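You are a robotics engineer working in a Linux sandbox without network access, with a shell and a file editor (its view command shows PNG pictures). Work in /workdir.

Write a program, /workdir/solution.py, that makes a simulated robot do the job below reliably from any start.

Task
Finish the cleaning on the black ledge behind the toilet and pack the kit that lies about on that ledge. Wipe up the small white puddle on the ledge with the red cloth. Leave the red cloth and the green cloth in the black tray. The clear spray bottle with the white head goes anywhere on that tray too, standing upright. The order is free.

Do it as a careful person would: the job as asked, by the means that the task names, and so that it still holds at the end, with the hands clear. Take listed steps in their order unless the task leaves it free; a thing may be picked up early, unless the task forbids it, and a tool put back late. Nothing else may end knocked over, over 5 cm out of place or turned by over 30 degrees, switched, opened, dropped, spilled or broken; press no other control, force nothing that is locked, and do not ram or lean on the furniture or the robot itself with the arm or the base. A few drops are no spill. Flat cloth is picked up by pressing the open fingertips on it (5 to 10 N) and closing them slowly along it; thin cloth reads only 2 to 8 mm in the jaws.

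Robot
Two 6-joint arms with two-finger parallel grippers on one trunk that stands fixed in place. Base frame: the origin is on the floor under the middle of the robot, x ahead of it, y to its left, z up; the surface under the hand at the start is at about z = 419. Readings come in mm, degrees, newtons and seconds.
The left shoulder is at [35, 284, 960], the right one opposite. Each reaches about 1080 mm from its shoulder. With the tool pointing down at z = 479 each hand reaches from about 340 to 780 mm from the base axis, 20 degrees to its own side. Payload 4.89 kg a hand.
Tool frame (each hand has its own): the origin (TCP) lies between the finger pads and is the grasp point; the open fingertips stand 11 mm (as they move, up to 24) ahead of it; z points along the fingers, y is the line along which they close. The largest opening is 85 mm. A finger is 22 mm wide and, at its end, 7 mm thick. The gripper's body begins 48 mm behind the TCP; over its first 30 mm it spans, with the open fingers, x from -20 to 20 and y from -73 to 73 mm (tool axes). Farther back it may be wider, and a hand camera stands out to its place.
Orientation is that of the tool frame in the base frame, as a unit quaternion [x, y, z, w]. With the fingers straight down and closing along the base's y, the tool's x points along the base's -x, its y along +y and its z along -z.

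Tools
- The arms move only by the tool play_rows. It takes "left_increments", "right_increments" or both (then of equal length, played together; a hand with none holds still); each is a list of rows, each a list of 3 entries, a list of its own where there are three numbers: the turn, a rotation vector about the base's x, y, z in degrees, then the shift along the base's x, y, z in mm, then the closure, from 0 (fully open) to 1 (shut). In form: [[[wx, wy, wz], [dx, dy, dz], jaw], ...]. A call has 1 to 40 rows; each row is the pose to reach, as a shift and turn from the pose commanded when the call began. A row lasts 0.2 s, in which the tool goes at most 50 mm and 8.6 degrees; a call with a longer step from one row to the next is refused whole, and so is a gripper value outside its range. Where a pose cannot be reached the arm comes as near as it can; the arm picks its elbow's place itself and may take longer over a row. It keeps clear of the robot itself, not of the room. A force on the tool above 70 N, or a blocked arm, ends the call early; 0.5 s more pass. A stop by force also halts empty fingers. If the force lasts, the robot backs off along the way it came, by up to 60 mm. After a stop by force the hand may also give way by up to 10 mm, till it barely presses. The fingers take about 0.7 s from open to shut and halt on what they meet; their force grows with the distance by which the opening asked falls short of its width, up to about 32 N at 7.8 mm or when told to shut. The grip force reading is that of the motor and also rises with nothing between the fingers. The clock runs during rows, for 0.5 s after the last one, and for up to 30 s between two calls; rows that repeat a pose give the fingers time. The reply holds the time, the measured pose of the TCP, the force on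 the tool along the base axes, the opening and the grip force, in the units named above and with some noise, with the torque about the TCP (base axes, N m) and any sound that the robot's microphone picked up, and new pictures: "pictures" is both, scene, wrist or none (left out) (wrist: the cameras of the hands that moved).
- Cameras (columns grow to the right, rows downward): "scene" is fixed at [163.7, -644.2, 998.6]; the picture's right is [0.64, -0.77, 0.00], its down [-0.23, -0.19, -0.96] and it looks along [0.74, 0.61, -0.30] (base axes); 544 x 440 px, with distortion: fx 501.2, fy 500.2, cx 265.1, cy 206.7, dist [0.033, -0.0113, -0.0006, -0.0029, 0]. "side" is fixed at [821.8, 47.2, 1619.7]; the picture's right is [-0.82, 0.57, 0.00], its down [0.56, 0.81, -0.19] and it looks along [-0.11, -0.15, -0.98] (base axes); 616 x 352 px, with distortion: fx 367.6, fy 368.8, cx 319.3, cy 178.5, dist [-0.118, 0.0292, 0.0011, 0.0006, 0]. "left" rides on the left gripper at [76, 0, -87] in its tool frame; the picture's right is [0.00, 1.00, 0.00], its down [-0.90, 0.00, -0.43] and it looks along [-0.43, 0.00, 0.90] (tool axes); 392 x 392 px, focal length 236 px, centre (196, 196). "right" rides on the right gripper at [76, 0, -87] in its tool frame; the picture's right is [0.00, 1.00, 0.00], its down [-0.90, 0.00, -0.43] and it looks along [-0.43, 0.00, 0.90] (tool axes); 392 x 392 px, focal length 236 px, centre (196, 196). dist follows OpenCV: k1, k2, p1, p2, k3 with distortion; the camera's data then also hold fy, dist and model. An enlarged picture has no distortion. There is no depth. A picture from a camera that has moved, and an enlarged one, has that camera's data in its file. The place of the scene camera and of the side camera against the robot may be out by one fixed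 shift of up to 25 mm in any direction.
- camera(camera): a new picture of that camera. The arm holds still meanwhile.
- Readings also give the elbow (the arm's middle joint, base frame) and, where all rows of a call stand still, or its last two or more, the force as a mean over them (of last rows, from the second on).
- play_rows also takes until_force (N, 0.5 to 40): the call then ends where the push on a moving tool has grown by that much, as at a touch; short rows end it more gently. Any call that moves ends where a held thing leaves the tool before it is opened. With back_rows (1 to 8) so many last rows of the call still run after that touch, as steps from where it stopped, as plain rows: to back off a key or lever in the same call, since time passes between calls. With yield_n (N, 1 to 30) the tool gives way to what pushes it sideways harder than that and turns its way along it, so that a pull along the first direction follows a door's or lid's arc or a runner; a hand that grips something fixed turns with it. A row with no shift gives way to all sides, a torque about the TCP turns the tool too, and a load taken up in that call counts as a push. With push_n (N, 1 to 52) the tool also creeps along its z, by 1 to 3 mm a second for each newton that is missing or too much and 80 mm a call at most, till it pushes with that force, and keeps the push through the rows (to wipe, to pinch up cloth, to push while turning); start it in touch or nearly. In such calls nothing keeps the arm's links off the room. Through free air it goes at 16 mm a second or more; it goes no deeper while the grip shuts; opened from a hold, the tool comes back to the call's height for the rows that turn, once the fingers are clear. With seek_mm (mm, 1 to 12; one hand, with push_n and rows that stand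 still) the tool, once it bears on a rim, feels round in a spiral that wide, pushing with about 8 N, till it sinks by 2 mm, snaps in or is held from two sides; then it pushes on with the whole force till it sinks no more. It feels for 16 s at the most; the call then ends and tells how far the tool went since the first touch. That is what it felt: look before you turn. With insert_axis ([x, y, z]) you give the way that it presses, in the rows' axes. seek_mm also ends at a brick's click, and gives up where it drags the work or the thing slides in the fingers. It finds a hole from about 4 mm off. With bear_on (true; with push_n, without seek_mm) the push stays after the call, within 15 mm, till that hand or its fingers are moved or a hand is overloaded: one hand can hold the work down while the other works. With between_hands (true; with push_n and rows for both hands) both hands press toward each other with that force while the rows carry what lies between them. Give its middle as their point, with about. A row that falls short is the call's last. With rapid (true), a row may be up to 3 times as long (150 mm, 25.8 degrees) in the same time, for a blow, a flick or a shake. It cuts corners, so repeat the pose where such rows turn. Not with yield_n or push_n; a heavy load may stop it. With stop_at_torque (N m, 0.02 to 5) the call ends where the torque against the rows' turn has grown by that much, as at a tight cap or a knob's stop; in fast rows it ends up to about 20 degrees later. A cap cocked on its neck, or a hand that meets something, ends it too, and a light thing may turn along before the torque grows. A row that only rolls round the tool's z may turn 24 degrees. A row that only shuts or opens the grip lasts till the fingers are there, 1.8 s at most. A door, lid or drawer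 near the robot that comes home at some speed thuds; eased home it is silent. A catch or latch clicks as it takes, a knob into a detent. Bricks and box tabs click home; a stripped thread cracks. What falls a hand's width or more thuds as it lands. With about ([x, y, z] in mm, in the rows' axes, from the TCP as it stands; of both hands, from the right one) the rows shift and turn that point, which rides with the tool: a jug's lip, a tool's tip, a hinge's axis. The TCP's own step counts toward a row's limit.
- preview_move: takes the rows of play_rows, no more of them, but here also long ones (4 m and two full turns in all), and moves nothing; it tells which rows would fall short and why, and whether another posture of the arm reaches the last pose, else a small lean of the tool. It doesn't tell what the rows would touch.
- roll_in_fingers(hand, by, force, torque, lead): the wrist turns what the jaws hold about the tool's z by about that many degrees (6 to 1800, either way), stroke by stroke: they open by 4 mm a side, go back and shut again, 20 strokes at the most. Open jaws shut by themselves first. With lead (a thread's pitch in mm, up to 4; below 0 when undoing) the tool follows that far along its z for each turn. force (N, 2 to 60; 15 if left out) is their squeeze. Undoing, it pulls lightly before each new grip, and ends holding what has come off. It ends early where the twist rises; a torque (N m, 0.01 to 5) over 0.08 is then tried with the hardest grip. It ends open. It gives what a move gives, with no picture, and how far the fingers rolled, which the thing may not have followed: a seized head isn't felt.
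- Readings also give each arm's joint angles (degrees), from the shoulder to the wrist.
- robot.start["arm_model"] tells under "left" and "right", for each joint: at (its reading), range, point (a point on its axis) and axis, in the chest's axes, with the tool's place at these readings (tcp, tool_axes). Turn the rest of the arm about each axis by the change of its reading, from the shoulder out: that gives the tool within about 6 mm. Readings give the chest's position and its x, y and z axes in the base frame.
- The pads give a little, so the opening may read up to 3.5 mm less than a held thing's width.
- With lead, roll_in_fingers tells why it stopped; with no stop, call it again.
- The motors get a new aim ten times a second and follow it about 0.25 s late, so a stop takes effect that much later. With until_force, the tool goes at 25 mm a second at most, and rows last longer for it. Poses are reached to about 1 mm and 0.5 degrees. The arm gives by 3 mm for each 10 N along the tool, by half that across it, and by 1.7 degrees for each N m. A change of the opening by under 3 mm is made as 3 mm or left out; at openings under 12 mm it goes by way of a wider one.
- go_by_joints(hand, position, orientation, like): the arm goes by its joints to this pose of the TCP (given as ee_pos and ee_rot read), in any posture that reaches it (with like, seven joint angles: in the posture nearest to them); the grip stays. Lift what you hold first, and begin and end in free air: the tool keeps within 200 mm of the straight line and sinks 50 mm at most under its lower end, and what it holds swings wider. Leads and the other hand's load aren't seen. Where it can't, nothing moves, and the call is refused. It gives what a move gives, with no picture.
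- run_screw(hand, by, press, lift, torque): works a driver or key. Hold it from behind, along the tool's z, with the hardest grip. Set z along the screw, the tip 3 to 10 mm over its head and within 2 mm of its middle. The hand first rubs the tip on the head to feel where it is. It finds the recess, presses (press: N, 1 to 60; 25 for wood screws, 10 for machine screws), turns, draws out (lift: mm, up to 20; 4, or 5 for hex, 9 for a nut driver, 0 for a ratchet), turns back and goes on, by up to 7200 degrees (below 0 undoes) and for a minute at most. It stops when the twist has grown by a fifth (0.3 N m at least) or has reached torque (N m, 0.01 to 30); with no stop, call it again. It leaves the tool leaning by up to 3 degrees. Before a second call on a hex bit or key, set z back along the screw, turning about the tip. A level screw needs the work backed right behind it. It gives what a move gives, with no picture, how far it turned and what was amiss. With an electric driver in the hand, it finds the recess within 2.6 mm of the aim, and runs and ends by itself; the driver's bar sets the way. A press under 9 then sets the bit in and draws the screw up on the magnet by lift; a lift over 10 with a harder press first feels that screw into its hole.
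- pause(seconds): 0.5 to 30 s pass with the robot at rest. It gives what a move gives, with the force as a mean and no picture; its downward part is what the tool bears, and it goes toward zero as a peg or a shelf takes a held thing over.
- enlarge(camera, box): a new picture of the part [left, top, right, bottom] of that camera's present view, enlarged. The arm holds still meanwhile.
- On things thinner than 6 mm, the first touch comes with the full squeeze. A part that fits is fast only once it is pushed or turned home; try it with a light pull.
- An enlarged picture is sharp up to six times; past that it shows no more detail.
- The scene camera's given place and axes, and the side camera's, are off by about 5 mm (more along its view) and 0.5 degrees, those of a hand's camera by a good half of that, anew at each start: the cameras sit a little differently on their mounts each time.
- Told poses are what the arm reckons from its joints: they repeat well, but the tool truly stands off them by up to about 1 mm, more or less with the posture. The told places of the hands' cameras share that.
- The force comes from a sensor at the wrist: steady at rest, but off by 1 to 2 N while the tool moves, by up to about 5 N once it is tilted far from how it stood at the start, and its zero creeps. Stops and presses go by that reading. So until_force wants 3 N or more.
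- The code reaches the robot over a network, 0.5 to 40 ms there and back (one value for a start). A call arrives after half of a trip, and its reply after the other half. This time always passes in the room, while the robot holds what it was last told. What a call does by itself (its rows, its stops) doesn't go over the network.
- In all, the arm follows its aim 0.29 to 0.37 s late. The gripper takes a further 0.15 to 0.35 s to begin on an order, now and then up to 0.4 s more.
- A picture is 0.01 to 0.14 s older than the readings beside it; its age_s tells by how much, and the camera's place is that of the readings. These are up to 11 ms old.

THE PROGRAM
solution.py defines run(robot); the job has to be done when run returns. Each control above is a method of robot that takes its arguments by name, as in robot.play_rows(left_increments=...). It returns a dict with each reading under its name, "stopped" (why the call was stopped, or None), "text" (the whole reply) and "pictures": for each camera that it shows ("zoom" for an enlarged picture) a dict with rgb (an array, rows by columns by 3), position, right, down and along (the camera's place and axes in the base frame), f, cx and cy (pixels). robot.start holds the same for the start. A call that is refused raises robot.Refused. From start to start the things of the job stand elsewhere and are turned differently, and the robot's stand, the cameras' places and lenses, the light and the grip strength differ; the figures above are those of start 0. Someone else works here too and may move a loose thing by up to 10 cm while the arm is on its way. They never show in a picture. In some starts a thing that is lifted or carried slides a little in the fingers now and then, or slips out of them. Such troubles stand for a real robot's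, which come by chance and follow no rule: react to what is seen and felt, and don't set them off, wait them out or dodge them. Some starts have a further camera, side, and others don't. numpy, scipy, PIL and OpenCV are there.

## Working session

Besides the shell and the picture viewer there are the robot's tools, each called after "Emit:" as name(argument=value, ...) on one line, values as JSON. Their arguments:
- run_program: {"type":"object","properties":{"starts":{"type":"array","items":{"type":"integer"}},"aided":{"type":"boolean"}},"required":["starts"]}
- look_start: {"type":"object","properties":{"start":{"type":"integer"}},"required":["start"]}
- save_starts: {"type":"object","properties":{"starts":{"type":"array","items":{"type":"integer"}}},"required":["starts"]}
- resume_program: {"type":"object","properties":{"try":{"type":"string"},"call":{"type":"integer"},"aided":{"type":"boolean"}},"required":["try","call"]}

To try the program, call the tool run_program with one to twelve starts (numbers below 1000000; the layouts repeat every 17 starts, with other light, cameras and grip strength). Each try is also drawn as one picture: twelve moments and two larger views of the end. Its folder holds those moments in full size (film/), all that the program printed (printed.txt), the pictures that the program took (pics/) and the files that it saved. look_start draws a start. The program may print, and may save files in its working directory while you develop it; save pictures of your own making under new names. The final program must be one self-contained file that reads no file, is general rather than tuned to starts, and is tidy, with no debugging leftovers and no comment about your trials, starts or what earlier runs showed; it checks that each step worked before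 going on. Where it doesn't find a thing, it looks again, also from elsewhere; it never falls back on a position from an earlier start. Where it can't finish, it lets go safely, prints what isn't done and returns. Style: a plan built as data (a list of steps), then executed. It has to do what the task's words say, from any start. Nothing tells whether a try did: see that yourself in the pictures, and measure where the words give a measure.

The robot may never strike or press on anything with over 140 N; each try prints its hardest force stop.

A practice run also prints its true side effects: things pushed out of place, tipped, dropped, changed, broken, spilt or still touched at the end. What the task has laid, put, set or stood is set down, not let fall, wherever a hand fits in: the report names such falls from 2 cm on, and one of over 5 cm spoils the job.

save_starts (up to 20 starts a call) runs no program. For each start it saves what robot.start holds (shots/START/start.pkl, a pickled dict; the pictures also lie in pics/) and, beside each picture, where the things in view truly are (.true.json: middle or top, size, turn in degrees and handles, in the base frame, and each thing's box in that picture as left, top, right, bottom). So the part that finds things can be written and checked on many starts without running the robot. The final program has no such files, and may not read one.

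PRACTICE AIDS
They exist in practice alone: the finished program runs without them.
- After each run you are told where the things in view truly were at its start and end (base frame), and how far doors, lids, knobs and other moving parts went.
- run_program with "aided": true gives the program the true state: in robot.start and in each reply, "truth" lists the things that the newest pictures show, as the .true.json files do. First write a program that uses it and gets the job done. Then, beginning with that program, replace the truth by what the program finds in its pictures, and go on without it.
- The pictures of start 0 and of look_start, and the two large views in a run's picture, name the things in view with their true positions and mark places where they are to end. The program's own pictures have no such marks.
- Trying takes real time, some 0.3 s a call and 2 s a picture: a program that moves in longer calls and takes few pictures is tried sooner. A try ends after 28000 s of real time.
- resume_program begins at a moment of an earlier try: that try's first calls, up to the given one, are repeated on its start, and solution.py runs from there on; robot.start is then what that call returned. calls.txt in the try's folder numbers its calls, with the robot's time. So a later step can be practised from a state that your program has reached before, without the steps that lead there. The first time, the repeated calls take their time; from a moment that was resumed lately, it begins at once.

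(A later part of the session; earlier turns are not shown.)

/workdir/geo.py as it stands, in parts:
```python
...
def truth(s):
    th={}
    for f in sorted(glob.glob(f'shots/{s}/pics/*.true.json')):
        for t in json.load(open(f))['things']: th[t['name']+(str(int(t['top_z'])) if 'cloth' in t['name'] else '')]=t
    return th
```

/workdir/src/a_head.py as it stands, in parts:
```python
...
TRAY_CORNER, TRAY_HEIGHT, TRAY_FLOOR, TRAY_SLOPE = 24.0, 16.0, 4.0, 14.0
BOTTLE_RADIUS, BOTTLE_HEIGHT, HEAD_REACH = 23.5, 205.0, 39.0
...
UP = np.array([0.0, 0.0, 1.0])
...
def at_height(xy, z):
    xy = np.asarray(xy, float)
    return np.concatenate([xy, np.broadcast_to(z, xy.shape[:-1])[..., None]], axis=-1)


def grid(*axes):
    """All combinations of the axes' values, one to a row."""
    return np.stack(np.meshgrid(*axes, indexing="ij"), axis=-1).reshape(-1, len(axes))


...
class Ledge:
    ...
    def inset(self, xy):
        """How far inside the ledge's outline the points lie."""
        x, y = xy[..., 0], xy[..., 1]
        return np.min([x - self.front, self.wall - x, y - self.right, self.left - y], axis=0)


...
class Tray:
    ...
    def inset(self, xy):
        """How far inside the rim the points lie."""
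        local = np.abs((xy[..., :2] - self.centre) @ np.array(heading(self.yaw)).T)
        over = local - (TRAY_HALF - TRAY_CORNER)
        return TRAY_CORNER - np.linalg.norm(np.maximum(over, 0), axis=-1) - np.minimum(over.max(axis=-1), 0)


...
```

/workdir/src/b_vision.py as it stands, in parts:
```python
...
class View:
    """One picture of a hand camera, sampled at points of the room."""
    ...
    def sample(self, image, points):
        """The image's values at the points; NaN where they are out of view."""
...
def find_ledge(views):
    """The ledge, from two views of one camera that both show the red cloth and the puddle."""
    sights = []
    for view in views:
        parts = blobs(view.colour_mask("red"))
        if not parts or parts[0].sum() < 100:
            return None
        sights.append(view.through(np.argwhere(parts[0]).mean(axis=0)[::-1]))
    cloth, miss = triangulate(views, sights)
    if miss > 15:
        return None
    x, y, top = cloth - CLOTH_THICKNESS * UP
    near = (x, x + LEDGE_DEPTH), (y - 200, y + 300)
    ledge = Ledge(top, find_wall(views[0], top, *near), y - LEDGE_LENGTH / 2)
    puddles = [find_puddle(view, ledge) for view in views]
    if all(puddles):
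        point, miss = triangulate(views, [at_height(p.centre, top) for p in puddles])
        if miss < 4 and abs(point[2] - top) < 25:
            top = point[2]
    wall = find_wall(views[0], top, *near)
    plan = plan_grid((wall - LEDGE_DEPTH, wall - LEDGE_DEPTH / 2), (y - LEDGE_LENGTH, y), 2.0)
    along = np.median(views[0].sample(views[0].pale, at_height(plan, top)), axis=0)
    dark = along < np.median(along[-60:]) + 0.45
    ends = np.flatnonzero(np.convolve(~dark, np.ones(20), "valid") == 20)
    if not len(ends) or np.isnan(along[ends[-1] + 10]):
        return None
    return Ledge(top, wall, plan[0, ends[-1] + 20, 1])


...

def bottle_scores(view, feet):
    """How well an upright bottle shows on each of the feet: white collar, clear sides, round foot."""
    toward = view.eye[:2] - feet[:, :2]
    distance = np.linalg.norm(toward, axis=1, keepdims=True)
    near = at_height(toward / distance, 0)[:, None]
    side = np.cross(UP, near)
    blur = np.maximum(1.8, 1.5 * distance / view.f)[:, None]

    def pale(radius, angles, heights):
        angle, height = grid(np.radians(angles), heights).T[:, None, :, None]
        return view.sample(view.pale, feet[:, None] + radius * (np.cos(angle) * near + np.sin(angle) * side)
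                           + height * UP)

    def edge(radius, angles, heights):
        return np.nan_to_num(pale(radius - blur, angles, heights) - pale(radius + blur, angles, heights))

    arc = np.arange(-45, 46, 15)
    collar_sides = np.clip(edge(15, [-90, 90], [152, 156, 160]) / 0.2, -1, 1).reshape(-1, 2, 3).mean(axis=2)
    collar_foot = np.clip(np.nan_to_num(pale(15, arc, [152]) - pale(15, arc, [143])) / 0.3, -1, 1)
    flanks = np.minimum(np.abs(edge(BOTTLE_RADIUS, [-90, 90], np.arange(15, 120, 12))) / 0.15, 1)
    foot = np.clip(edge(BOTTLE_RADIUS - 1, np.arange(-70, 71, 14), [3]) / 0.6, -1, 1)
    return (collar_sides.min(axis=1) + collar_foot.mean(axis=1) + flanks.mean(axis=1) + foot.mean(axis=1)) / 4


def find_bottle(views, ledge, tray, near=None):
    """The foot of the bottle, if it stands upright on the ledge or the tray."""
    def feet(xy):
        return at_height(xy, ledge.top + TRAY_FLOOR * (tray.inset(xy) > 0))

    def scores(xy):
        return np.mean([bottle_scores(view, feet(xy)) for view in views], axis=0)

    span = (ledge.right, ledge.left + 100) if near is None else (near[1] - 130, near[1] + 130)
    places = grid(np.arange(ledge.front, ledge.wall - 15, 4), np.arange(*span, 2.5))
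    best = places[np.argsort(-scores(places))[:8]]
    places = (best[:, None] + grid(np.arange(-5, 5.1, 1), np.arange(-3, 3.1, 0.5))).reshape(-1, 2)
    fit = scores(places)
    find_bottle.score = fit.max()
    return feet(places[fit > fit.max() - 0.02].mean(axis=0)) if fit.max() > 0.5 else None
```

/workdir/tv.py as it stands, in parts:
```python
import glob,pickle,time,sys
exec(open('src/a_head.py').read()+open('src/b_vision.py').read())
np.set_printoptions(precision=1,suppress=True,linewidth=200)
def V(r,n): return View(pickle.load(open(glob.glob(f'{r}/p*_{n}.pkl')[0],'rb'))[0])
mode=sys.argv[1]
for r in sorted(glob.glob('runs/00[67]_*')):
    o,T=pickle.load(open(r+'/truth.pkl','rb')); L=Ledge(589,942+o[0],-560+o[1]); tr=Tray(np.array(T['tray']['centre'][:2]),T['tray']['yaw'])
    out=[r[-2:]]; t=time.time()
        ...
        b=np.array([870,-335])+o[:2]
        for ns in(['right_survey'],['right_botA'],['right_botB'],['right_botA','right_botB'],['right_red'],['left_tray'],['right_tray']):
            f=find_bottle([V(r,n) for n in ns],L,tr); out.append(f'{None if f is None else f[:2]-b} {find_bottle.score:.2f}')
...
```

```bash
cd /workdir; python3 tv.py bottle; python3 tv.py cloth | head -6
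```

```text
17 [-5.6  2.1] 0.98 [-2.1  2.9] 0.83 [-4.4 -0.9] 0.95 [0.  1.2] 0.80 [-14.5   6.9] 0.60 [-72.  456.5] 0.53 None 0.46 1.1s
20 [10.7  1.4] 0.80 [-4.5  2.7] 0.86 [-6.3 -2. ] 0.92 [-4.4  0.3] 0.79 [-93.4 120. ] 0.61 [-98.8 389.6] 0.62 [-28.  583.9] 0.53 1.1s
30 [10.3 -4.2] 0.80 [0.1 0.4] 0.88 [-2.5 -0.4] 0.94 [-0.6  0.2] 0.90 [-96.1 178.6] 0.60 None 0.44 None 0.49 1.1s
33 [24.8  3.9] 0.81 [1.1 1.8] 0.53 [-17.4  -1.3] 0.63 [-0.5  2.4] 0.55 [-85.8  51.9] 0.63 [-71.  424.8] 0.56 None 0.50 1.2s
18 [6.3 1.1] 0.85 [2.  0.9] 0.78 [-3.   0.8] 0.85 [-0.1  1.5] 0.78 [-97.8 179.3] 0.62 [-99.7 355.1] 0.71 None 0.49 1.1s
19 [-2.   4.3] 0.93 [2.1 4.7] 0.84 [-2.   3.3] 0.88 [0.5 4.4] 0.84 [-97.9 168.2] 0.64 [-63.  507.8] 0.55 None 0.50 1.0s
21 [-3.   5.8] 0.90 [2.2 3.5] 0.87 [-1.8  3.5] 0.87 [0.3 3.9] 0.85 [-97.4 180.7] 0.64 [-102.6  330.1] 0.64 [-44.2 400.5] 0.52 1.2s
22 [ 0.2 -2. ] 0.98 [ 1.  -3.1] 0.87 [ 0.9 -3.8] 0.91 [ 1.2 -3.4] 0.89 [-96.7 177.3] 0.63 [-101.5  390.9] 0.63 None 0.49 1.1s
23 [31.2  1. ] 0.79 [-0.3  2.1] 0.57 [-5.8  0.6] 0.72 [-2.   1.8] 0.55 [-92.2 139.5] 0.61 [-100.9  324. ] 0.69 [-51.4 267.2] 0.51 1.0s
24 [-0.4  4.9] 0.89 [1.7 2.6] 0.87 [0.3 2. ] 0.91 [1.3 2.2] 0.88 [-91.2 110.2] 0.61 [-101.   349.8] 0.61 None 0.48 1.1s
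25 [-5.6 -0.6] 0.90 [-0.4 -1.8] 0.84 [ 1.1 -3.4] 0.94 [ 0.9 -2.9] 0.87 [-93. 114.] 0.62 [-103.  348.] 0.62 None 0.50 1.2s
26 [ 4.  -4.5] 0.85 [-3.1 -1. ] 0.85 [-3.7 -4. ] 0.93 [-2.  -2.6] 0.84 [-91.6 108.2] 0.62 [-99.3 345.6] 0.68 None 0.50 1.1s
27 [-3.5 -0.2] 0.91 [-2.8  1.9] 0.86 [-3.8 -2.1] 0.94 [-2.2  0.3] 0.83 [-97.  177.8] 0.60 [-101.5  332.5] 0.63 [-36.5 612.5] 0.61 1.3s
28 [-10.6  -2.5] 0.93 [-2.  -0.4] 0.79 [-1.4 -2.1] 0.91 [-1.  -1.3] 0.84 [-76.5 135.5] 0.59 [-100.1  336.6] 0.55 None 0.49 1.3s
31 [-3.4  3.6] 0.87 [-4.5  4.5] 0.83 [-7.  -0.5] 0.90 [-3.9  2.5] 0.77 [-95.8 135.4] 0.60 [-43.8 326.7] 0.53 None 0.48 1.2s
32 [-1.8 -0.6] 0.91 [-6.9  5.2] 0.88 [-9.8 -1.4] 0.92 [0.9 1.1] 0.71 [-89.2  52.6] 0.62 None 0.42 None 0.43 1.2s
17 [-5.3  0.5 70.  68.   1. ] [-13.7   0.4  71.   68.    1. ] [ -5.3   4.6  67.  102.7   1. ] [-10.4   4.6  69.  102.    1. ] 0.1s
20 [-3.2 -1.3 70.  69.   1. ] [-10.7   1.   73.   69.    1. ] [ -2.4   3.   69.  100.    1. ] [-7.   3.7 73.  99.   1. ] 0.1s
30 [-1.9 -0.  70.  69.   1. ] [-7.3  0.3 74.  70.   1. ] [-1.9  2.4 68.  98.   1. ] [ -6.2   0.4  73.  104.    1. ] 0.1s
33 [ 0.  1. 71. 69.  1.] [-2.5  1.3 75.  69.   1. ] [  0.4   4.5  68.  106.    1. ] [ 1.9  3.  74.  99.   1. ] 0.1s
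18 [-0.4  1.7 71.  69.   1. ] [-5.2  2.2 74.  69.   1. ] [-0.9  3.9 68.  98.   1. ] [ -2.   3.  72. 104.   1.] 0.1s
19 [-3.4  4.6 70.  68.   1. ] [-5.1  2.7 70.3 69.   1. ] [ -2.2   9.8  67.  104.    1. ] [ -7.8   9.6  68.  100.    1. ] 0.1s
```

```bash
cd /workdir; cat > t5.py <<'E'
import glob,pickle
exec(open('src/a_head.py').read()+open('src/b_vision.py').read())
def V(r,n): return View(pickle.load(open(glob.glob(f'{r}/p*_{n}.pkl')[0],'rb'))[0])
ims=[]
for r in sorted(glob.glob('runs/00[67]_*')):
    o,T=pickle.load(open(r+'/truth.pkl','rb')); b=np.array([870,-335,589.])+o
    v=V(r,'right_botB'); n=v.eye-b; n[2]=0; n/=np.linalg.norm(n); s=np.cross(UP,n)
    Z,Y=np.meshgrid(np.arange(215,-25,-.5),np.arange(-50,50,.5),indexing='ij')
    P=b+Z[...,None]*UP+Y[...,None]*s
    im=np.nan_to_num(np.stack([v.sample(np.ascontiguousarray(v.rgb[...,c]),P) for c in(2,1,0)],-1)); im=np.clip(im*1.4,0,255).astype(np.uint8)
    for z in(0,150,165): cv2.line(im,(0,(215-z)*2),(50,(215-z)*2),(0,255,255))
    cv2.line(im,(100,0),(100,15),(0,255,255)); cv2.putText(im,r[-2:],(2,14),0,.5,(0,255,255))
    ims.append(im)
cv2.imwrite('v/a.png',np.vstack([np.hstack(ims[:8]),np.hstack(ims[8:])]))
E
python3 t5.py
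```

```text
(no output)
```

View /workdir/v/a.png

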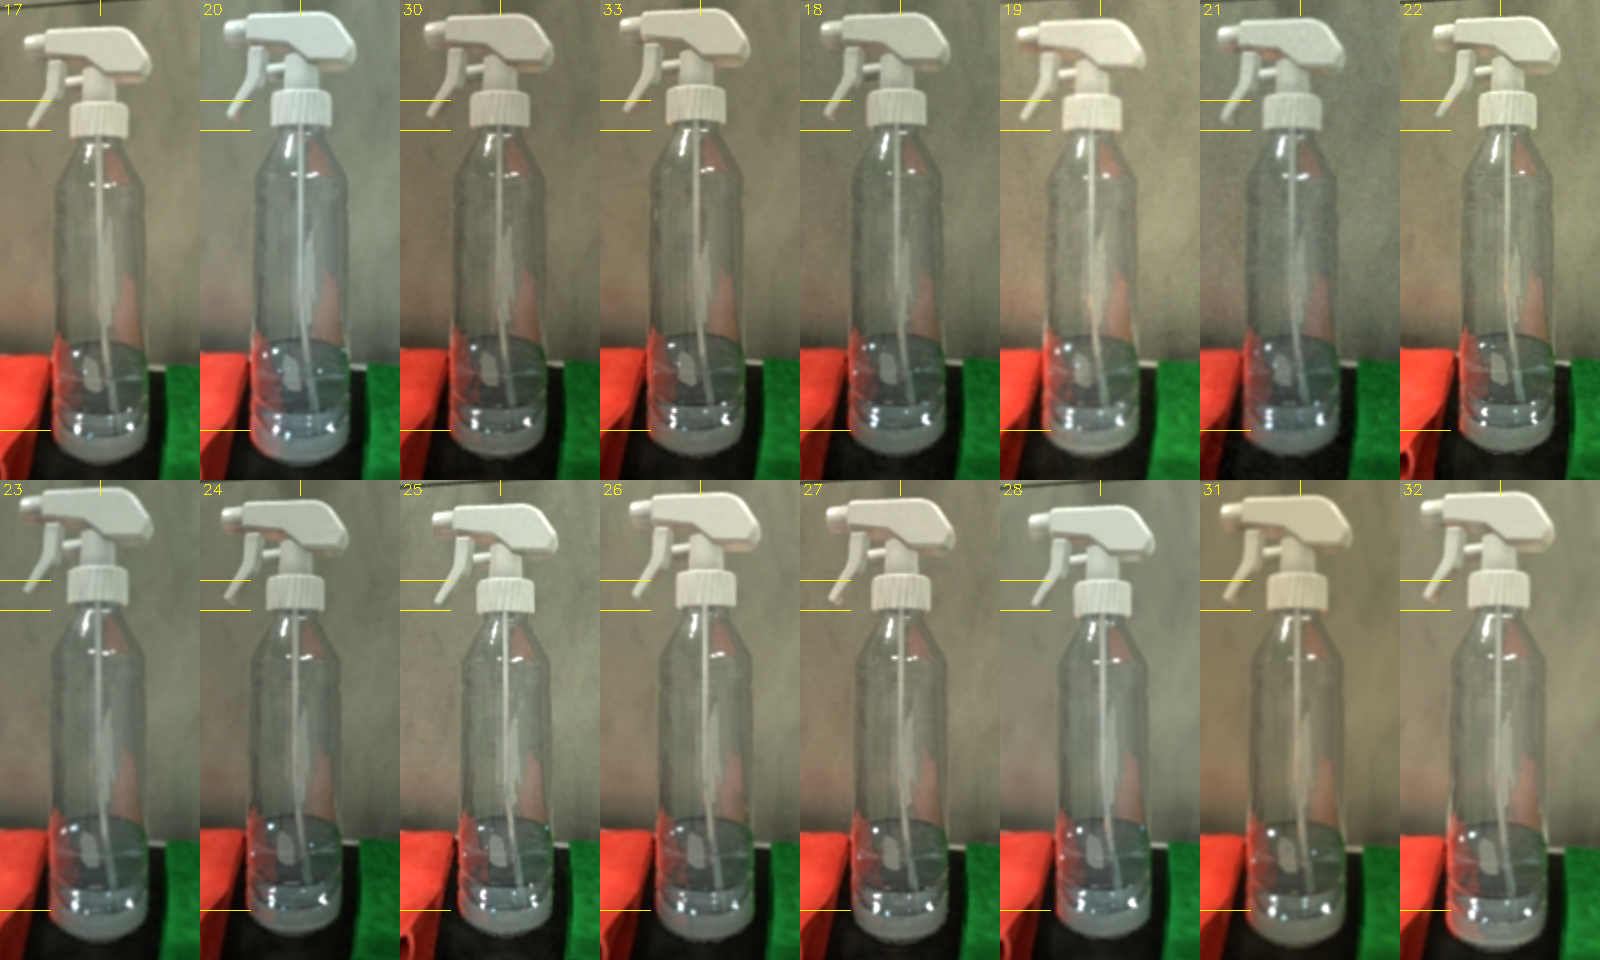

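```bash
cd /workdir; python3 - <<'E'
s=open('src/b_vision.py').read()
i=s.index('def bottle_scores'); 
s=s[:i]+'''def bottle_scores(view, feet):
    """How well an upright bottle shows on each of the feet: white collar and head, clear flanks, round foot."""
    toward = view.eye[:2] - feet[:, :2]
    distance = np.linalg.norm(toward, axis=1, keepdims=True)
    near = at_height(toward / distance, 0)[:, None]
    side = np.cross(UP, near)
    blur = np.maximum(2.0, 1.6 * distance / view.f)[:, None]

    def pale(radius, angles, heights):
        angle, height = grid(np.radians(angles), heights).T[:, None, :, None]
        points = feet[:, None] + radius * (np.cos(angle) * near + np.sin(angle) * side) + height * UP
        return view.sample(view.pale, points)

    def edge(radius, angles, heights):
        return pale(radius - blur, angles, heights) - pale(radius + blur, angles, heights)

    def share(steps, full):
        return np.clip(np.nan_to_num(steps) / full, -1, 1).mean(axis=1)

    arc = [-40, -20, 20, 40]
    signs = [share(edge(15, [-90], [155, 160, 164]), 0.25),
             share(edge(15, [90], [155, 160, 164]), 0.25),
             share(pale(15, arc, [154]) - pale(15, arc, [147]), 0.35),
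             share(pale(5, [-90, 0, 90], [197]) - pale(5, [-90, 0, 90], [216]), 0.25),
             share(np.abs(edge(BOTTLE_RADIUS, [-90, 90], np.arange(15, 120, 15))), 0.15),
             np.maximum(share(edge(BOTTLE_RADIUS - 1, np.arange(-60, 61, 15), [4]), 0.7), 0.15)]
    on_black = pale(24, [-90, 90], [160]).min(axis=1) < pale(15, [0], [160])[:, 0] - 1.2
    return np.prod(np.maximum(signs, 0.02), axis=0) ** (1 / len(signs)) * ~on_black


def find_bottle(views, ledge, tray, near=None):
    """The foot of the bottle, if it stands upright on the ledge or the tray."""
    def floor(places):
        return ledge.top + TRAY_FLOOR * (tray.inset(places) > 0)

    def scores(places):
        # The third number of a place allows for the camera's error in height.
        feet = at_height(places[:, :2], floor(places) + places[:, 2])
        return np.mean([bottle_scores(view, feet) for view in views], axis=0) - (places[:, 2] / 40) ** 2

    span = (ledge.right, ledge.left + 100) if near is None else (near[1] - 120, near[1] + 120)
    places = grid(np.arange(ledge.front, ledge.wall - 15, 5), np.arange(*span, 2.5), [-4, 0, 4])
    best = places[np.argsort(-scores(places))[:6]]
    places = (best[:, None] + grid(np.arange(-6, 7, 1.5), np.arange(-3, 3.1, 0.75), np.arange(-3, 4, 1.5)))
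    places = places.reshape(-1, 3)
    fit = scores(places)
    find_bottle.score = fit.max()
    place = places[fit > fit.max() - 0.03].mean(axis=0)
    return at_height(place[:2], floor(place)) if fit.max() > 0.55 else None

'''
s=s.replace("if not len(ends) or np.isnan(along[ends[-1] + 10]):","if not len(ends) or not dark[-60:].all() or np.isnan(along[ends[-1] + 10]):")
open('src/b_vision.py','w').write(s)
E
python3 tv.py bottle; python3 tv.py ledge
```

```text
17 [-7.5  2.4] 0.99 [-0.5  2.2] 0.93 [-1.4 -0.1] 0.97 [0.6 1.1] 0.93 None 0.54 None 0.47 None 0.48 2.1s
20 [-10.   -0.3] 0.97 [-5.4  2.8] 0.94 [-8.3 -2.1] 0.98 [-3.5  0.5] 0.91 None 0.51 None 0.44 None 0.36 2.3s
30 [-5.2 -1.9] 0.95 [-2.1  1.2] 0.95 [-4.7 -0.8] 0.98 [-2.8  0.6] 0.95 None 0.49 None 0.48 None 0.54 2.0s
33 [-2.7  0.6] 0.97 [-2.5  3.4] 0.95 [-6.9  1. ] 0.97 [-2.   2.9] 0.94 None 0.51 None 0.39 None 0.43 2.4s
18 [-3.7  2.1] 0.97 [-1.   2.1] 0.95 [-4.5  0.8] 0.97 [-1.9  1.9] 0.94 [ 3.2 -2.4] 0.57 None 0.40 None 0.43 2.2s
19 [-5.8  4.8] 0.98 [1.7 4.9] 0.94 [-2.6  3.8] 0.97 [-0.   4.8] 0.93 None 0.53 None 0.53 None 0.44 2.2s
21 [-8.3  4.1] 0.97 [1.4 3.9] 0.95 [-3.2  3.6] 0.96 [-1.4  4.3] 0.94 None 0.53 None 0.38 None 0.43 2.1s
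22 [-4.1 -1.9] 0.99 [-0.8 -2.6] 0.94 [-1.  -3.7] 0.98 [-0.5 -3.3] 0.95 None 0.46 None 0.44 None 0.42 2.2s
23 [0.6 0. ] 0.94 [-4.4  4.3] 0.94 [-8.9 -0.4] 0.96 [-2.4  2.2] 0.87 [ 3.7 -5.4] 0.60 None 0.34 None 0.35 2.1s
24 [-6.5  5. ] 0.98 [1.2 2.6] 0.95 [-1.  2.] 0.97 [0.4 2.7] 0.95 None 0.53 None 0.44 None 0.40 2.3s
25 [-9.  -0.8] 0.99 [ 0.7 -2.4] 0.94 [ 1.6 -2.4] 0.97 [ 1.1 -2.4] 0.94 [-41.1 284.1] 0.56 None 0.47 None 0.53 2.2s
26 [-5.4 -4.5] 0.97 [-6.3  0.3] 0.95 [-6.2 -3.8] 0.97 [-3.2 -1.9] 0.93 None 0.51 None 0.44 None 0.46 2.2s
27 [-9.6 -0.3] 0.99 [-2.2  1.7] 0.95 [-4.2 -0.9] 0.97 [-1.3  0.6] 0.94 None 0.54 None 0.39 None 0.51 2.3s
28 [-10.5  -2.9] 0.98 [-0.8 -1.2] 0.94 [ 0.3 -1.3] 0.95 [-0.2 -1.4] 0.94 [-41.  288.6] 0.56 None 0.42 None 0.46 2.2s
31 [-12.7   3.7] 0.97 [-4.4  4.5] 0.94 [-8.1 -0.1] 0.98 [-3.1  2.5] 0.88 None 0.53 None 0.43 None 0.44 2.3s
32 [-9.8  0.4] 0.97 [-7.9  5.3] 0.94 [-11.3  -0.9] 0.97 [-4.3  1.6] 0.87 None 0.50 None 0.41 None 0.41 2.3s
17 None None -2 5 -8 (array([ 852.5, -111.1]), 2476) (array([ 849.1, -112.1]), 2442) (array([ 859.9, -115.4]), 3015) 0.2s
20 None None 3 7 2 (array([ 855.9, -109.3]), 2532) (array([ 857.6, -106. ]), 2610) (array([ 863.4, -105.9]), 2765) 0.2s
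30 None None 5 0 9 (array([ 858. , -109.2]), 2568) (array([ 862. , -109.3]), 2723) (array([ 853.6, -108.7]), 2773) 0.2s
33 None None 7 -2 7 (array([ 859.2, -107.2]), 2515) (array([ 863.6, -104.7]), 2564) (array([ 847.9, -111.3]), 2525) 0.2s
18 None None 5 1 4 (array([ 858. , -107.9]), 2546) (array([ 860.4, -106.7]), 2673) (array([854.7, -98.2]), 2678) 0.2s
19 None None 1 3 0 (array([ 855.6, -106.1]), 2540) (array([ 856.7, -105.4]), 2533) (array([ 856.9, -106.3]), 2469) 0.2s
21 None None 0 1 -3 (array([ 855.3, -105.9]), 2576) (array([ 855.4, -105.1]), 2738) (array([ 852.2, -110. ]), 2675) 0.2s
22 None None 3 7 0 (array([ 857.6, -112.7]), 2439) (array([ 856.5, -112.5]), 2428) (array([ 863.2, -110.7]), 2546) 0.2s
23 None None 8 3 13 (array([ 859.9, -107.6]), 2662) (array([ 867.2, -104.4]), 2870) (array([ 857.2, -115.5]), 2728) 0.2s
24 None [-24.7  45.3 -40. ] 2 4 2 (array([ 856.3, -107.5]), 2505) (array([ 857.1, -105.8]), 2642) (array([ 859.4, -109.9]), 2912) 0.2s
25 None None 0 3 -7 (array([ 854.9, -113.9]), 2411) (array([ 850.3, -114.4]), 2421) (array([ 857.5, -111.1]), 2833) 0.2s
26 None None 6 5 5 (array([ 859. , -112.2]), 2555) (array([ 860.4, -112.2]), 2619) (array([ 859.6, -112.2]), 2708) 0.2s
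27 None None 1 2 -2 (array([ 855.1, -110.5]), 2479) (array([ 854.1, -110.2]), 2504) (array([ 854.2, -110.3]), 2659) 0.2s
28 None None -2 7 -10 (array([ 853.9, -114.1]), 2431) (array([ 848.3, -118.1]), 2448) (array([ 862.9, -112.1]), 2674) 0.2s
31 None None 1 1 -3 (array([ 854.1, -105.8]), 2604) (array([ 855.6, -103.1]), 2680) (array([ 852.4, -106.5]), 2699) 0.2s
32 None None 3 2 0 (array([ 855.4, -107.6]), 2679) (array([ 855.4, -106.8]), 2665) (array([ 854.9, -110.7]), 2752) 0.2s
```

```bash
cd /workdir && ls -la . src && cat src/a_head.py src/b_vision.py
```

```text
.:
total 116
drwxr-xr-x  9 agent agent 4096 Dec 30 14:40 .
drwxr-xr-x 22 root  root  4096 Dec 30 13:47 ..
drwx------  3 agent agent 4096 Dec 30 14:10 .config
-rw-r--r--  1 agent agent 3265 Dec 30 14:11 dev.py
-rw-r--r--  1 agent agent  880 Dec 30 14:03 e1.py
-rw-r--r--  1 agent agent  793 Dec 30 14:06 e2.py
-rw-r--r--  1 agent agent 1046 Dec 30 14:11 e3.py
-rw-r--r--  1 agent agent  869 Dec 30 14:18 e4.py
-rw-r--r--  1 agent agent 1550 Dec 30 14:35 e5.py
-rw-r--r--  1 agent agent 1047 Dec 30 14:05 geo.py
-rw-r--r--  1 agent agent 1588 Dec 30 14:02 kin.py
-rw-r--r--  1 agent agent  694 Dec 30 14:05 m.py
-rw-r--r--  1 agent agent  622 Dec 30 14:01 mont.py
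drwxr-xr-x  2 agent agent 4096 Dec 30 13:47 pics
-rw-r--r--  1 agent agent  564 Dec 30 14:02 reach.py
drwxr-xr-x 22 agent agent 4096 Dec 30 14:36 runs
drwxr-xr-x 19 agent agent 4096 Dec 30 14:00 shots
-rw-r--r--  1 agent agent 4815 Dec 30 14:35 solution.py
drwxr-xr-x  2 agent agent 4096 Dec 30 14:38 src
drwxr-xr-x  3 agent agent 4096 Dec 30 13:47 start0
-rw-r--r--  1 agent agent  872 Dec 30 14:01 summ.py
-rw-r--r--  1 agent agent  929 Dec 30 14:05 t1.py
-rw-r--r--  1 agent agent  437 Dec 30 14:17 t2.py
-rw-r--r--  1 agent agent  876 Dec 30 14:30 t3.py
-rw-r--r--  1 agent agent  775 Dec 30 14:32 t4.py
-rw-r--r--  1 agent agent  907 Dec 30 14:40 t5.py
-rw-r--r--  1 agent agent 1987 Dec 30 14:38 tv.py
drwxr-xr-x  2 agent agent 4096 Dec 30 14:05 v

src:
total 24
drwxr-xr-x 2 agent agent  4096 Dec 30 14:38 .
drwxr-xr-x 9 agent agent  4096 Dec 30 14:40 ..
-rw-r--r-- 1 agent agent  2813 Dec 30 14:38 a_head.py
-rw-r--r-- 1 agent agent 10728 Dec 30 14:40 b_vision.py
"""Wipe up the puddle on the ledge and pack both cloths and the spray bottle into the tray.

Lengths are in mm and angles in degrees, in the base frame. The robot faces the wall, so the
ledge runs along y. All places are measured with the hand cameras; only sizes are given here.
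"""
from collections import namedtuple
from dataclasses import dataclass, replace
from itertools import product

import cv2
import numpy as np
from scipy.spatial.transform import Rotation

LEDGE_DEPTH, LEDGE_LENGTH, LEDGE_THICKNESS = 170.0, 805.0, 25.0
TRAY_HALF = np.array([127.5, 102.5])
TRAY_CORNER, TRAY_HEIGHT, TRAY_FLOOR, TRAY_SLOPE = 24.0, 16.0, 4.0, 14.0
BOTTLE_RADIUS, BOTTLE_HEIGHT, HEAD_REACH = 23.5, 205.0, 39.0
CLOTH_THICKNESS = 12.0
UP = np.array([0.0, 0.0, 1.0])


class Setback(Exception):
    """An attempt did not work out; the step can be tried again after a new look."""


def heading(yaw):
    """The level unit vector at this angle from x, and the one to its left."""
    c, s = np.cos(np.radians(yaw)), np.sin(np.radians(yaw))
    return np.array([c, s]), np.array([-s, c])


def at_height(xy, z):
    xy = np.asarray(xy, float)
    return np.concatenate([xy, np.broadcast_to(z, xy.shape[:-1])[..., None]], axis=-1)


def grid(*axes):
    """All combinations of the axes' values, one to a row."""
    return np.stack(np.meshgrid(*axes, indexing="ij"), axis=-1).reshape(-1, len(axes))


@dataclass(frozen=True)
class Ledge:
    top: float
    wall: float
    right: float

    @property
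    def front(self):
        return self.wall - LEDGE_DEPTH

    @property
    def left(self):
        return self.right + LEDGE_LENGTH

    def inset(self, xy):
        """How far inside the ledge's outline the points lie."""
        x, y = xy[..., 0], xy[..., 1]
        return np.min([x - self.front, self.wall - x, y - self.right, self.left - y], axis=0)


@dataclass(frozen=True)
class Tray:
    centre: np.ndarray
    yaw: float

    def inset(self, xy):
        """How far inside the rim the points lie."""
        local = np.abs((xy[..., :2] - self.centre) @ np.array(heading(self.yaw)).T)
        over = local - (TRAY_HALF - TRAY_CORNER)
        return TRAY_CORNER - np.linalg.norm(np.maximum(over, 0), axis=-1) - np.minimum(over.max(axis=-1), 0)


@dataclass(frozen=True)
class Patch:
    """A cloth or a puddle, as points that cover it evenly when seen from above."""
    points: np.ndarray

    @property
    def centre(self):
        return self.points.mean(axis=0)

    def half_size(self, yaw):
        local = (self.points - self.centre) @ np.array(heading(yaw)).T
        return np.ptp(np.percentile(local, [1, 99], axis=0), axis=0) / 2

    def distance(self, xy):
        some = self.points[::max(1, len(self.points) // 400)]
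        return np.linalg.norm(xy[..., None, :2] - some, axis=-1).min(axis=-1)


# ---------------------------------------------------------------- seeing

class View:
    """One picture of a hand camera, sampled at points of the room."""

    def __init__(self, picture):
        self.eye = np.asarray(picture["position"], float)
        self.axes = np.array([picture["right"], picture["down"], picture["along"]], float)
        self.f, self.middle = picture["f"], np.array([picture["cx"], picture["cy"]]) - 0.5
        self.rgb = cv2.GaussianBlur(picture["rgb"].astype(np.float32), (0, 0), 0.7)
        # In the weakest channel the ledge, the tray and both cloths are dark.
        self.pale = np.log(self.rgb.min(axis=2) + 8)

    def sample(self, image, points):
        """The image's values at the points; NaN where they are out of view."""
        local = (points - self.eye) @ self.axes.T
        pixel = self.middle + self.f * local[..., :2] / np.maximum(local[..., 2:], 1e-3)
        flat = np.clip(pixel, -9, 9999).astype(np.float32).reshape(-1, 2)
        padded = np.pad(flat, ((0, -len(flat) % 1024), (0, 0))).reshape(-1, 1024, 2)
        values = cv2.remap(image, padded, None, cv2.INTER_LINEAR, borderValue=np.nan)
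        return values.ravel()[:len(flat)].reshape(points.shape[:-1])

    def onto(self, points, z):
        """Where the lines of sight through the points meet the level z."""
        rays = points - self.eye
        return self.eye + rays * ((z - self.eye[2]) / rays[..., 2:])

    def through(self, pixel):
        return self.eye + np.append((pixel - self.middle) / self.f, 1) @ self.axes

    def colour_mask(self, colour):
        red, green, blue = np.moveaxis(self.rgb, 2, 0)
        if colour == "red":
            mask = red > 2.0 * np.maximum(green, blue) + 8
        else:
            mask = green > 1.5 * np.maximum(red, blue) + 5
        return cv2.morphologyEx(mask.astype(np.float32), cv2.MORPH_OPEN, np.ones((3, 3)))


def blobs(mask):
    """The connected parts of a mask, largest first."""
    count, labels, stats, _ = cv2.connectedComponentsWithStats(mask.astype(np.uint8))
    return [labels == i for i in sorted(range(1, count), key=lambda i: -stats[i, cv2.CC_STAT_AREA])]


def plan_grid(x_range, y_range, step):
    return np.stack(np.meshgrid(np.arange(*x_range, step), np.arange(*y_range, step), indexing="ij"), axis=-1)


def triangulate(views, points):
    """The point where the views' lines of sight through their points meet, and by how much they miss."""
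    rays = [(p - v.eye) / np.linalg.norm(p - v.eye) for v, p in zip(views, points)]
    across = [np.eye(3) - np.outer(ray, ray) for ray in rays]
    point = np.linalg.solve(sum(across), sum(a @ v.eye for a, v in zip(across, views)))
    return point, max(np.linalg.norm(a @ (point - v.eye)) for a, v in zip(across, views))


def find_wall(view, top, x_range, y_range):
    """The x at which the dark ledge meets the pale wall."""
    plan = plan_grid(x_range, y_range, 1.0)[:, ::4]
    pale = view.sample(view.pale, at_height(plan, top))
    rise = np.nan_to_num(np.clip(pale[8:] - pale[:-8], 0, 2)) ** 2
    return plan[4 + rise.sum(axis=1).argmax(), 0, 0]


def find_ledge(views):
    """The ledge, from two views of one camera that both show the red cloth and the puddle."""
    sights = []
    for view in views:
        parts = blobs(view.colour_mask("red"))
        if not parts or parts[0].sum() < 100:
            return None
        sights.append(view.through(np.argwhere(parts[0]).mean(axis=0)[::-1]))
    cloth, miss = triangulate(views, sights)
    if miss > 15:
        return None
    x, y, top = cloth - CLOTH_THICKNESS * UP
    near = (x, x + LEDGE_DEPTH), (y - 200, y + 300)
    ledge = Ledge(top, find_wall(views[0], top, *near), y - LEDGE_LENGTH / 2)
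    puddles = [find_puddle(view, ledge) for view in views]
    if all(puddles):
        point, miss = triangulate(views, [at_height(p.centre, top) for p in puddles])
        if miss < 4 and abs(point[2] - top) < 25:
            top = point[2]
    wall = find_wall(views[0], top, *near)
    plan = plan_grid((wall - LEDGE_DEPTH, wall - LEDGE_DEPTH / 2), (y - LEDGE_LENGTH, y), 2.0)
    along = np.median(views[0].sample(views[0].pale, at_height(plan, top)), axis=0)
    dark = along < np.median(along[-60:]) + 0.45
    ends = np.flatnonzero(np.convolve(~dark, np.ones(20), "valid") == 20)
    if not len(ends) or not dark[-60:].all() or np.isnan(along[ends[-1] + 10]):
        return None
    return Ledge(top, wall, plan[0, ends[-1] + 20, 1])


def find_puddle(view, ledge, smallest=300):
    """White liquid with black ledge all round it; smallest is its least area in square mm."""
    plan = plan_grid((ledge.front + 4, ledge.wall - 6), (ledge.right, ledge.left), 1.0)
    pale = view.sample(view.pale, at_height(plan, ledge.top))
    if np.isnan(pale).all():
        return None
    black = np.nanmedian(pale)
    for part in blobs(pale > black + 1.0):
        if part.sum() < smallest:
            break
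        wide, wider = (cv2.dilate(part.astype(np.uint8), np.ones((k, k))) > 0 for k in (13, 25))
        if not part[-1].any() and np.mean(pale[wider & ~wide] < black + 0.7) > 0.85:
            return Patch(plan[part])
    return None


def find_cloth(view, ledge, colour):
    """The cloth of this colour on the ledge or the tray, and whether all of it is in view."""
    plan = plan_grid((ledge.front - 160, ledge.wall + 15), (ledge.right - 60, ledge.left + 160), 2.0)
    seen = view.sample(view.colour_mask(colour), at_height(plan, ledge.top + CLOTH_THICKNESS))
    parts = blobs(cv2.morphologyEx((seen > 0.5).astype(np.uint8), cv2.MORPH_CLOSE, np.ones((5, 5))))
    if not parts or parts[0].sum() < 400:
        return None, False
    fringe = cv2.dilate(parts[0].astype(np.uint8), np.ones((5, 5))) > 0
    return Patch(plan[parts[0]]), np.isnan(seen[fringe]).sum() < 30


def tray_outline():
    """Evenly spaced points of the rim in the tray's own axes, with their outward normals."""
    inner = TRAY_HALF - TRAY_CORNER
    points, normals = [], []
    for quarter, signs in enumerate([(1, 1), (-1, 1), (-1, -1), (1, -1)]):
        corner = inner * signs
        for angle in 90 * quarter + np.arange(0, 90, 18):
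            points.append(corner + TRAY_CORNER * heading(angle)[0])
            normals.append(heading(angle)[0])
        normal, way = heading(90 * quarter + 90)
        for run in np.arange(0, 2 * inner[quarter % 2], 9):
            points.append(corner + TRAY_CORNER * normal + run * way)
            normals.append(normal)
    return np.array(points), np.array(normals)


def tray_scores(view, ledge, poses, reach):
    """How well the rim shows at each pose (x, y, yaw). It shows best where it juts over the ledge."""
    points, normals = tray_outline()
    turn = np.array(heading(poses[:, 2])).transpose(2, 0, 1)
    rim, out = poses[:, None, :2] + points @ turn, normals @ turn
    z = ledge.top + TRAY_HEIGHT - 1
    step = np.nan_to_num(view.sample(view.pale, at_height(rim + reach * out, z))
                         - view.sample(view.pale, at_height(rim - reach * out, z)))
    inner = at_height(rim - reach * out, z)
    free = ((view.onto(inner, ledge.top - LEDGE_THICKNESS)[..., 0] < ledge.front - 6)
            | (view.onto(inner, ledge.top)[..., 0] > ledge.wall + 6))
    return np.where(free, np.clip(step, -0.3, 0.8), 0.25 * np.minimum(np.abs(step), 0.4)).sum(axis=1)


def find_tray(view, ledge):
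    """The tray, by fitting its outline from coarse to fine."""
    span = np.arange(max(ledge.right, view.eye[1] - 330), min(ledge.left + 10, view.eye[1] + 420), 10)
    poses = grid(np.arange(ledge.front, ledge.wall - TRAY_HALF[1] + 16, 8), span, np.arange(0, 180, 6))
    for reach, keep, shift, turn in [(8, 12, 4, 2), (4, 3, 1.5, 0.7), (2.5, 1, 0.5, 0.25)]:
        best = poses[np.argsort(-tray_scores(view, ledge, poses, reach))[:keep]]
        around = grid(*[np.arange(-2, 3) * s for s in (shift, shift, turn)])
        poses = (best[:, None] + around).reshape(-1, 3)
    scores = tray_scores(view, ledge, poses, 2.5)
    x, y, yaw = poses[scores.argmax()]
    return Tray(np.array([x, y]), yaw) if scores.max() > 10 else None


def bottle_scores(view, feet):
    """How well an upright bottle shows on each of the feet: white collar and head, clear flanks, round foot."""
    toward = view.eye[:2] - feet[:, :2]
    distance = np.linalg.norm(toward, axis=1, keepdims=True)
    near = at_height(toward / distance, 0)[:, None]
    side = np.cross(UP, near)
    blur = np.maximum(2.0, 1.6 * distance / view.f)[:, None]

    def pale(radius, angles, heights):
        angle, height = grid(np.radians(angles), heights).T[:, None, :, None]
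        points = feet[:, None] + radius * (np.cos(angle) * near + np.sin(angle) * side) + height * UP
        return view.sample(view.pale, points)

    def edge(radius, angles, heights):
        return pale(radius - blur, angles, heights) - pale(radius + blur, angles, heights)

    def share(steps, full):
        return np.clip(np.nan_to_num(steps) / full, -1, 1).mean(axis=1)

    arc = [-40, -20, 20, 40]
    signs = [share(edge(15, [-90], [155, 160, 164]), 0.25),
             share(edge(15, [90], [155, 160, 164]), 0.25),
             share(pale(15, arc, [154]) - pale(15, arc, [147]), 0.35),
             share(pale(5, [-90, 0, 90], [197]) - pale(5, [-90, 0, 90], [216]), 0.25),
             share(np.abs(edge(BOTTLE_RADIUS, [-90, 90], np.arange(15, 120, 15))), 0.15),
             np.maximum(share(edge(BOTTLE_RADIUS - 1, np.arange(-60, 61, 15), [4]), 0.7), 0.15)]
    on_black = pale(24, [-90, 90], [160]).min(axis=1) < pale(15, [0], [160])[:, 0] - 1.2
    return np.prod(np.maximum(signs, 0.02), axis=0) ** (1 / len(signs)) * ~on_black


def find_bottle(views, ledge, tray, near=None):
    """The foot of the bottle, if it stands upright on the ledge or the tray."""
    def floor(places):
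        return ledge.top + TRAY_FLOOR * (tray.inset(places) > 0)

    def scores(places):
        # The third number of a place allows for the camera's error in height.
        feet = at_height(places[:, :2], floor(places) + places[:, 2])
        return np.mean([bottle_scores(view, feet) for view in views], axis=0) - (places[:, 2] / 40) ** 2

    span = (ledge.right, ledge.left + 100) if near is None else (near[1] - 120, near[1] + 120)
    places = grid(np.arange(ledge.front, ledge.wall - 15, 5), np.arange(*span, 2.5), [-4, 0, 4])
    best = places[np.argsort(-scores(places))[:6]]
    places = (best[:, None] + grid(np.arange(-6, 7, 1.5), np.arange(-3, 3.1, 0.75), np.arange(-3, 4, 1.5)))
    places = places.reshape(-1, 3)
    fit = scores(places)
    find_bottle.score = fit.max()
    place = places[fit > fit.max() - 0.03].mean(axis=0)
    return at_height(place[:2], floor(place)) if fit.max() > 0.55 else None
```

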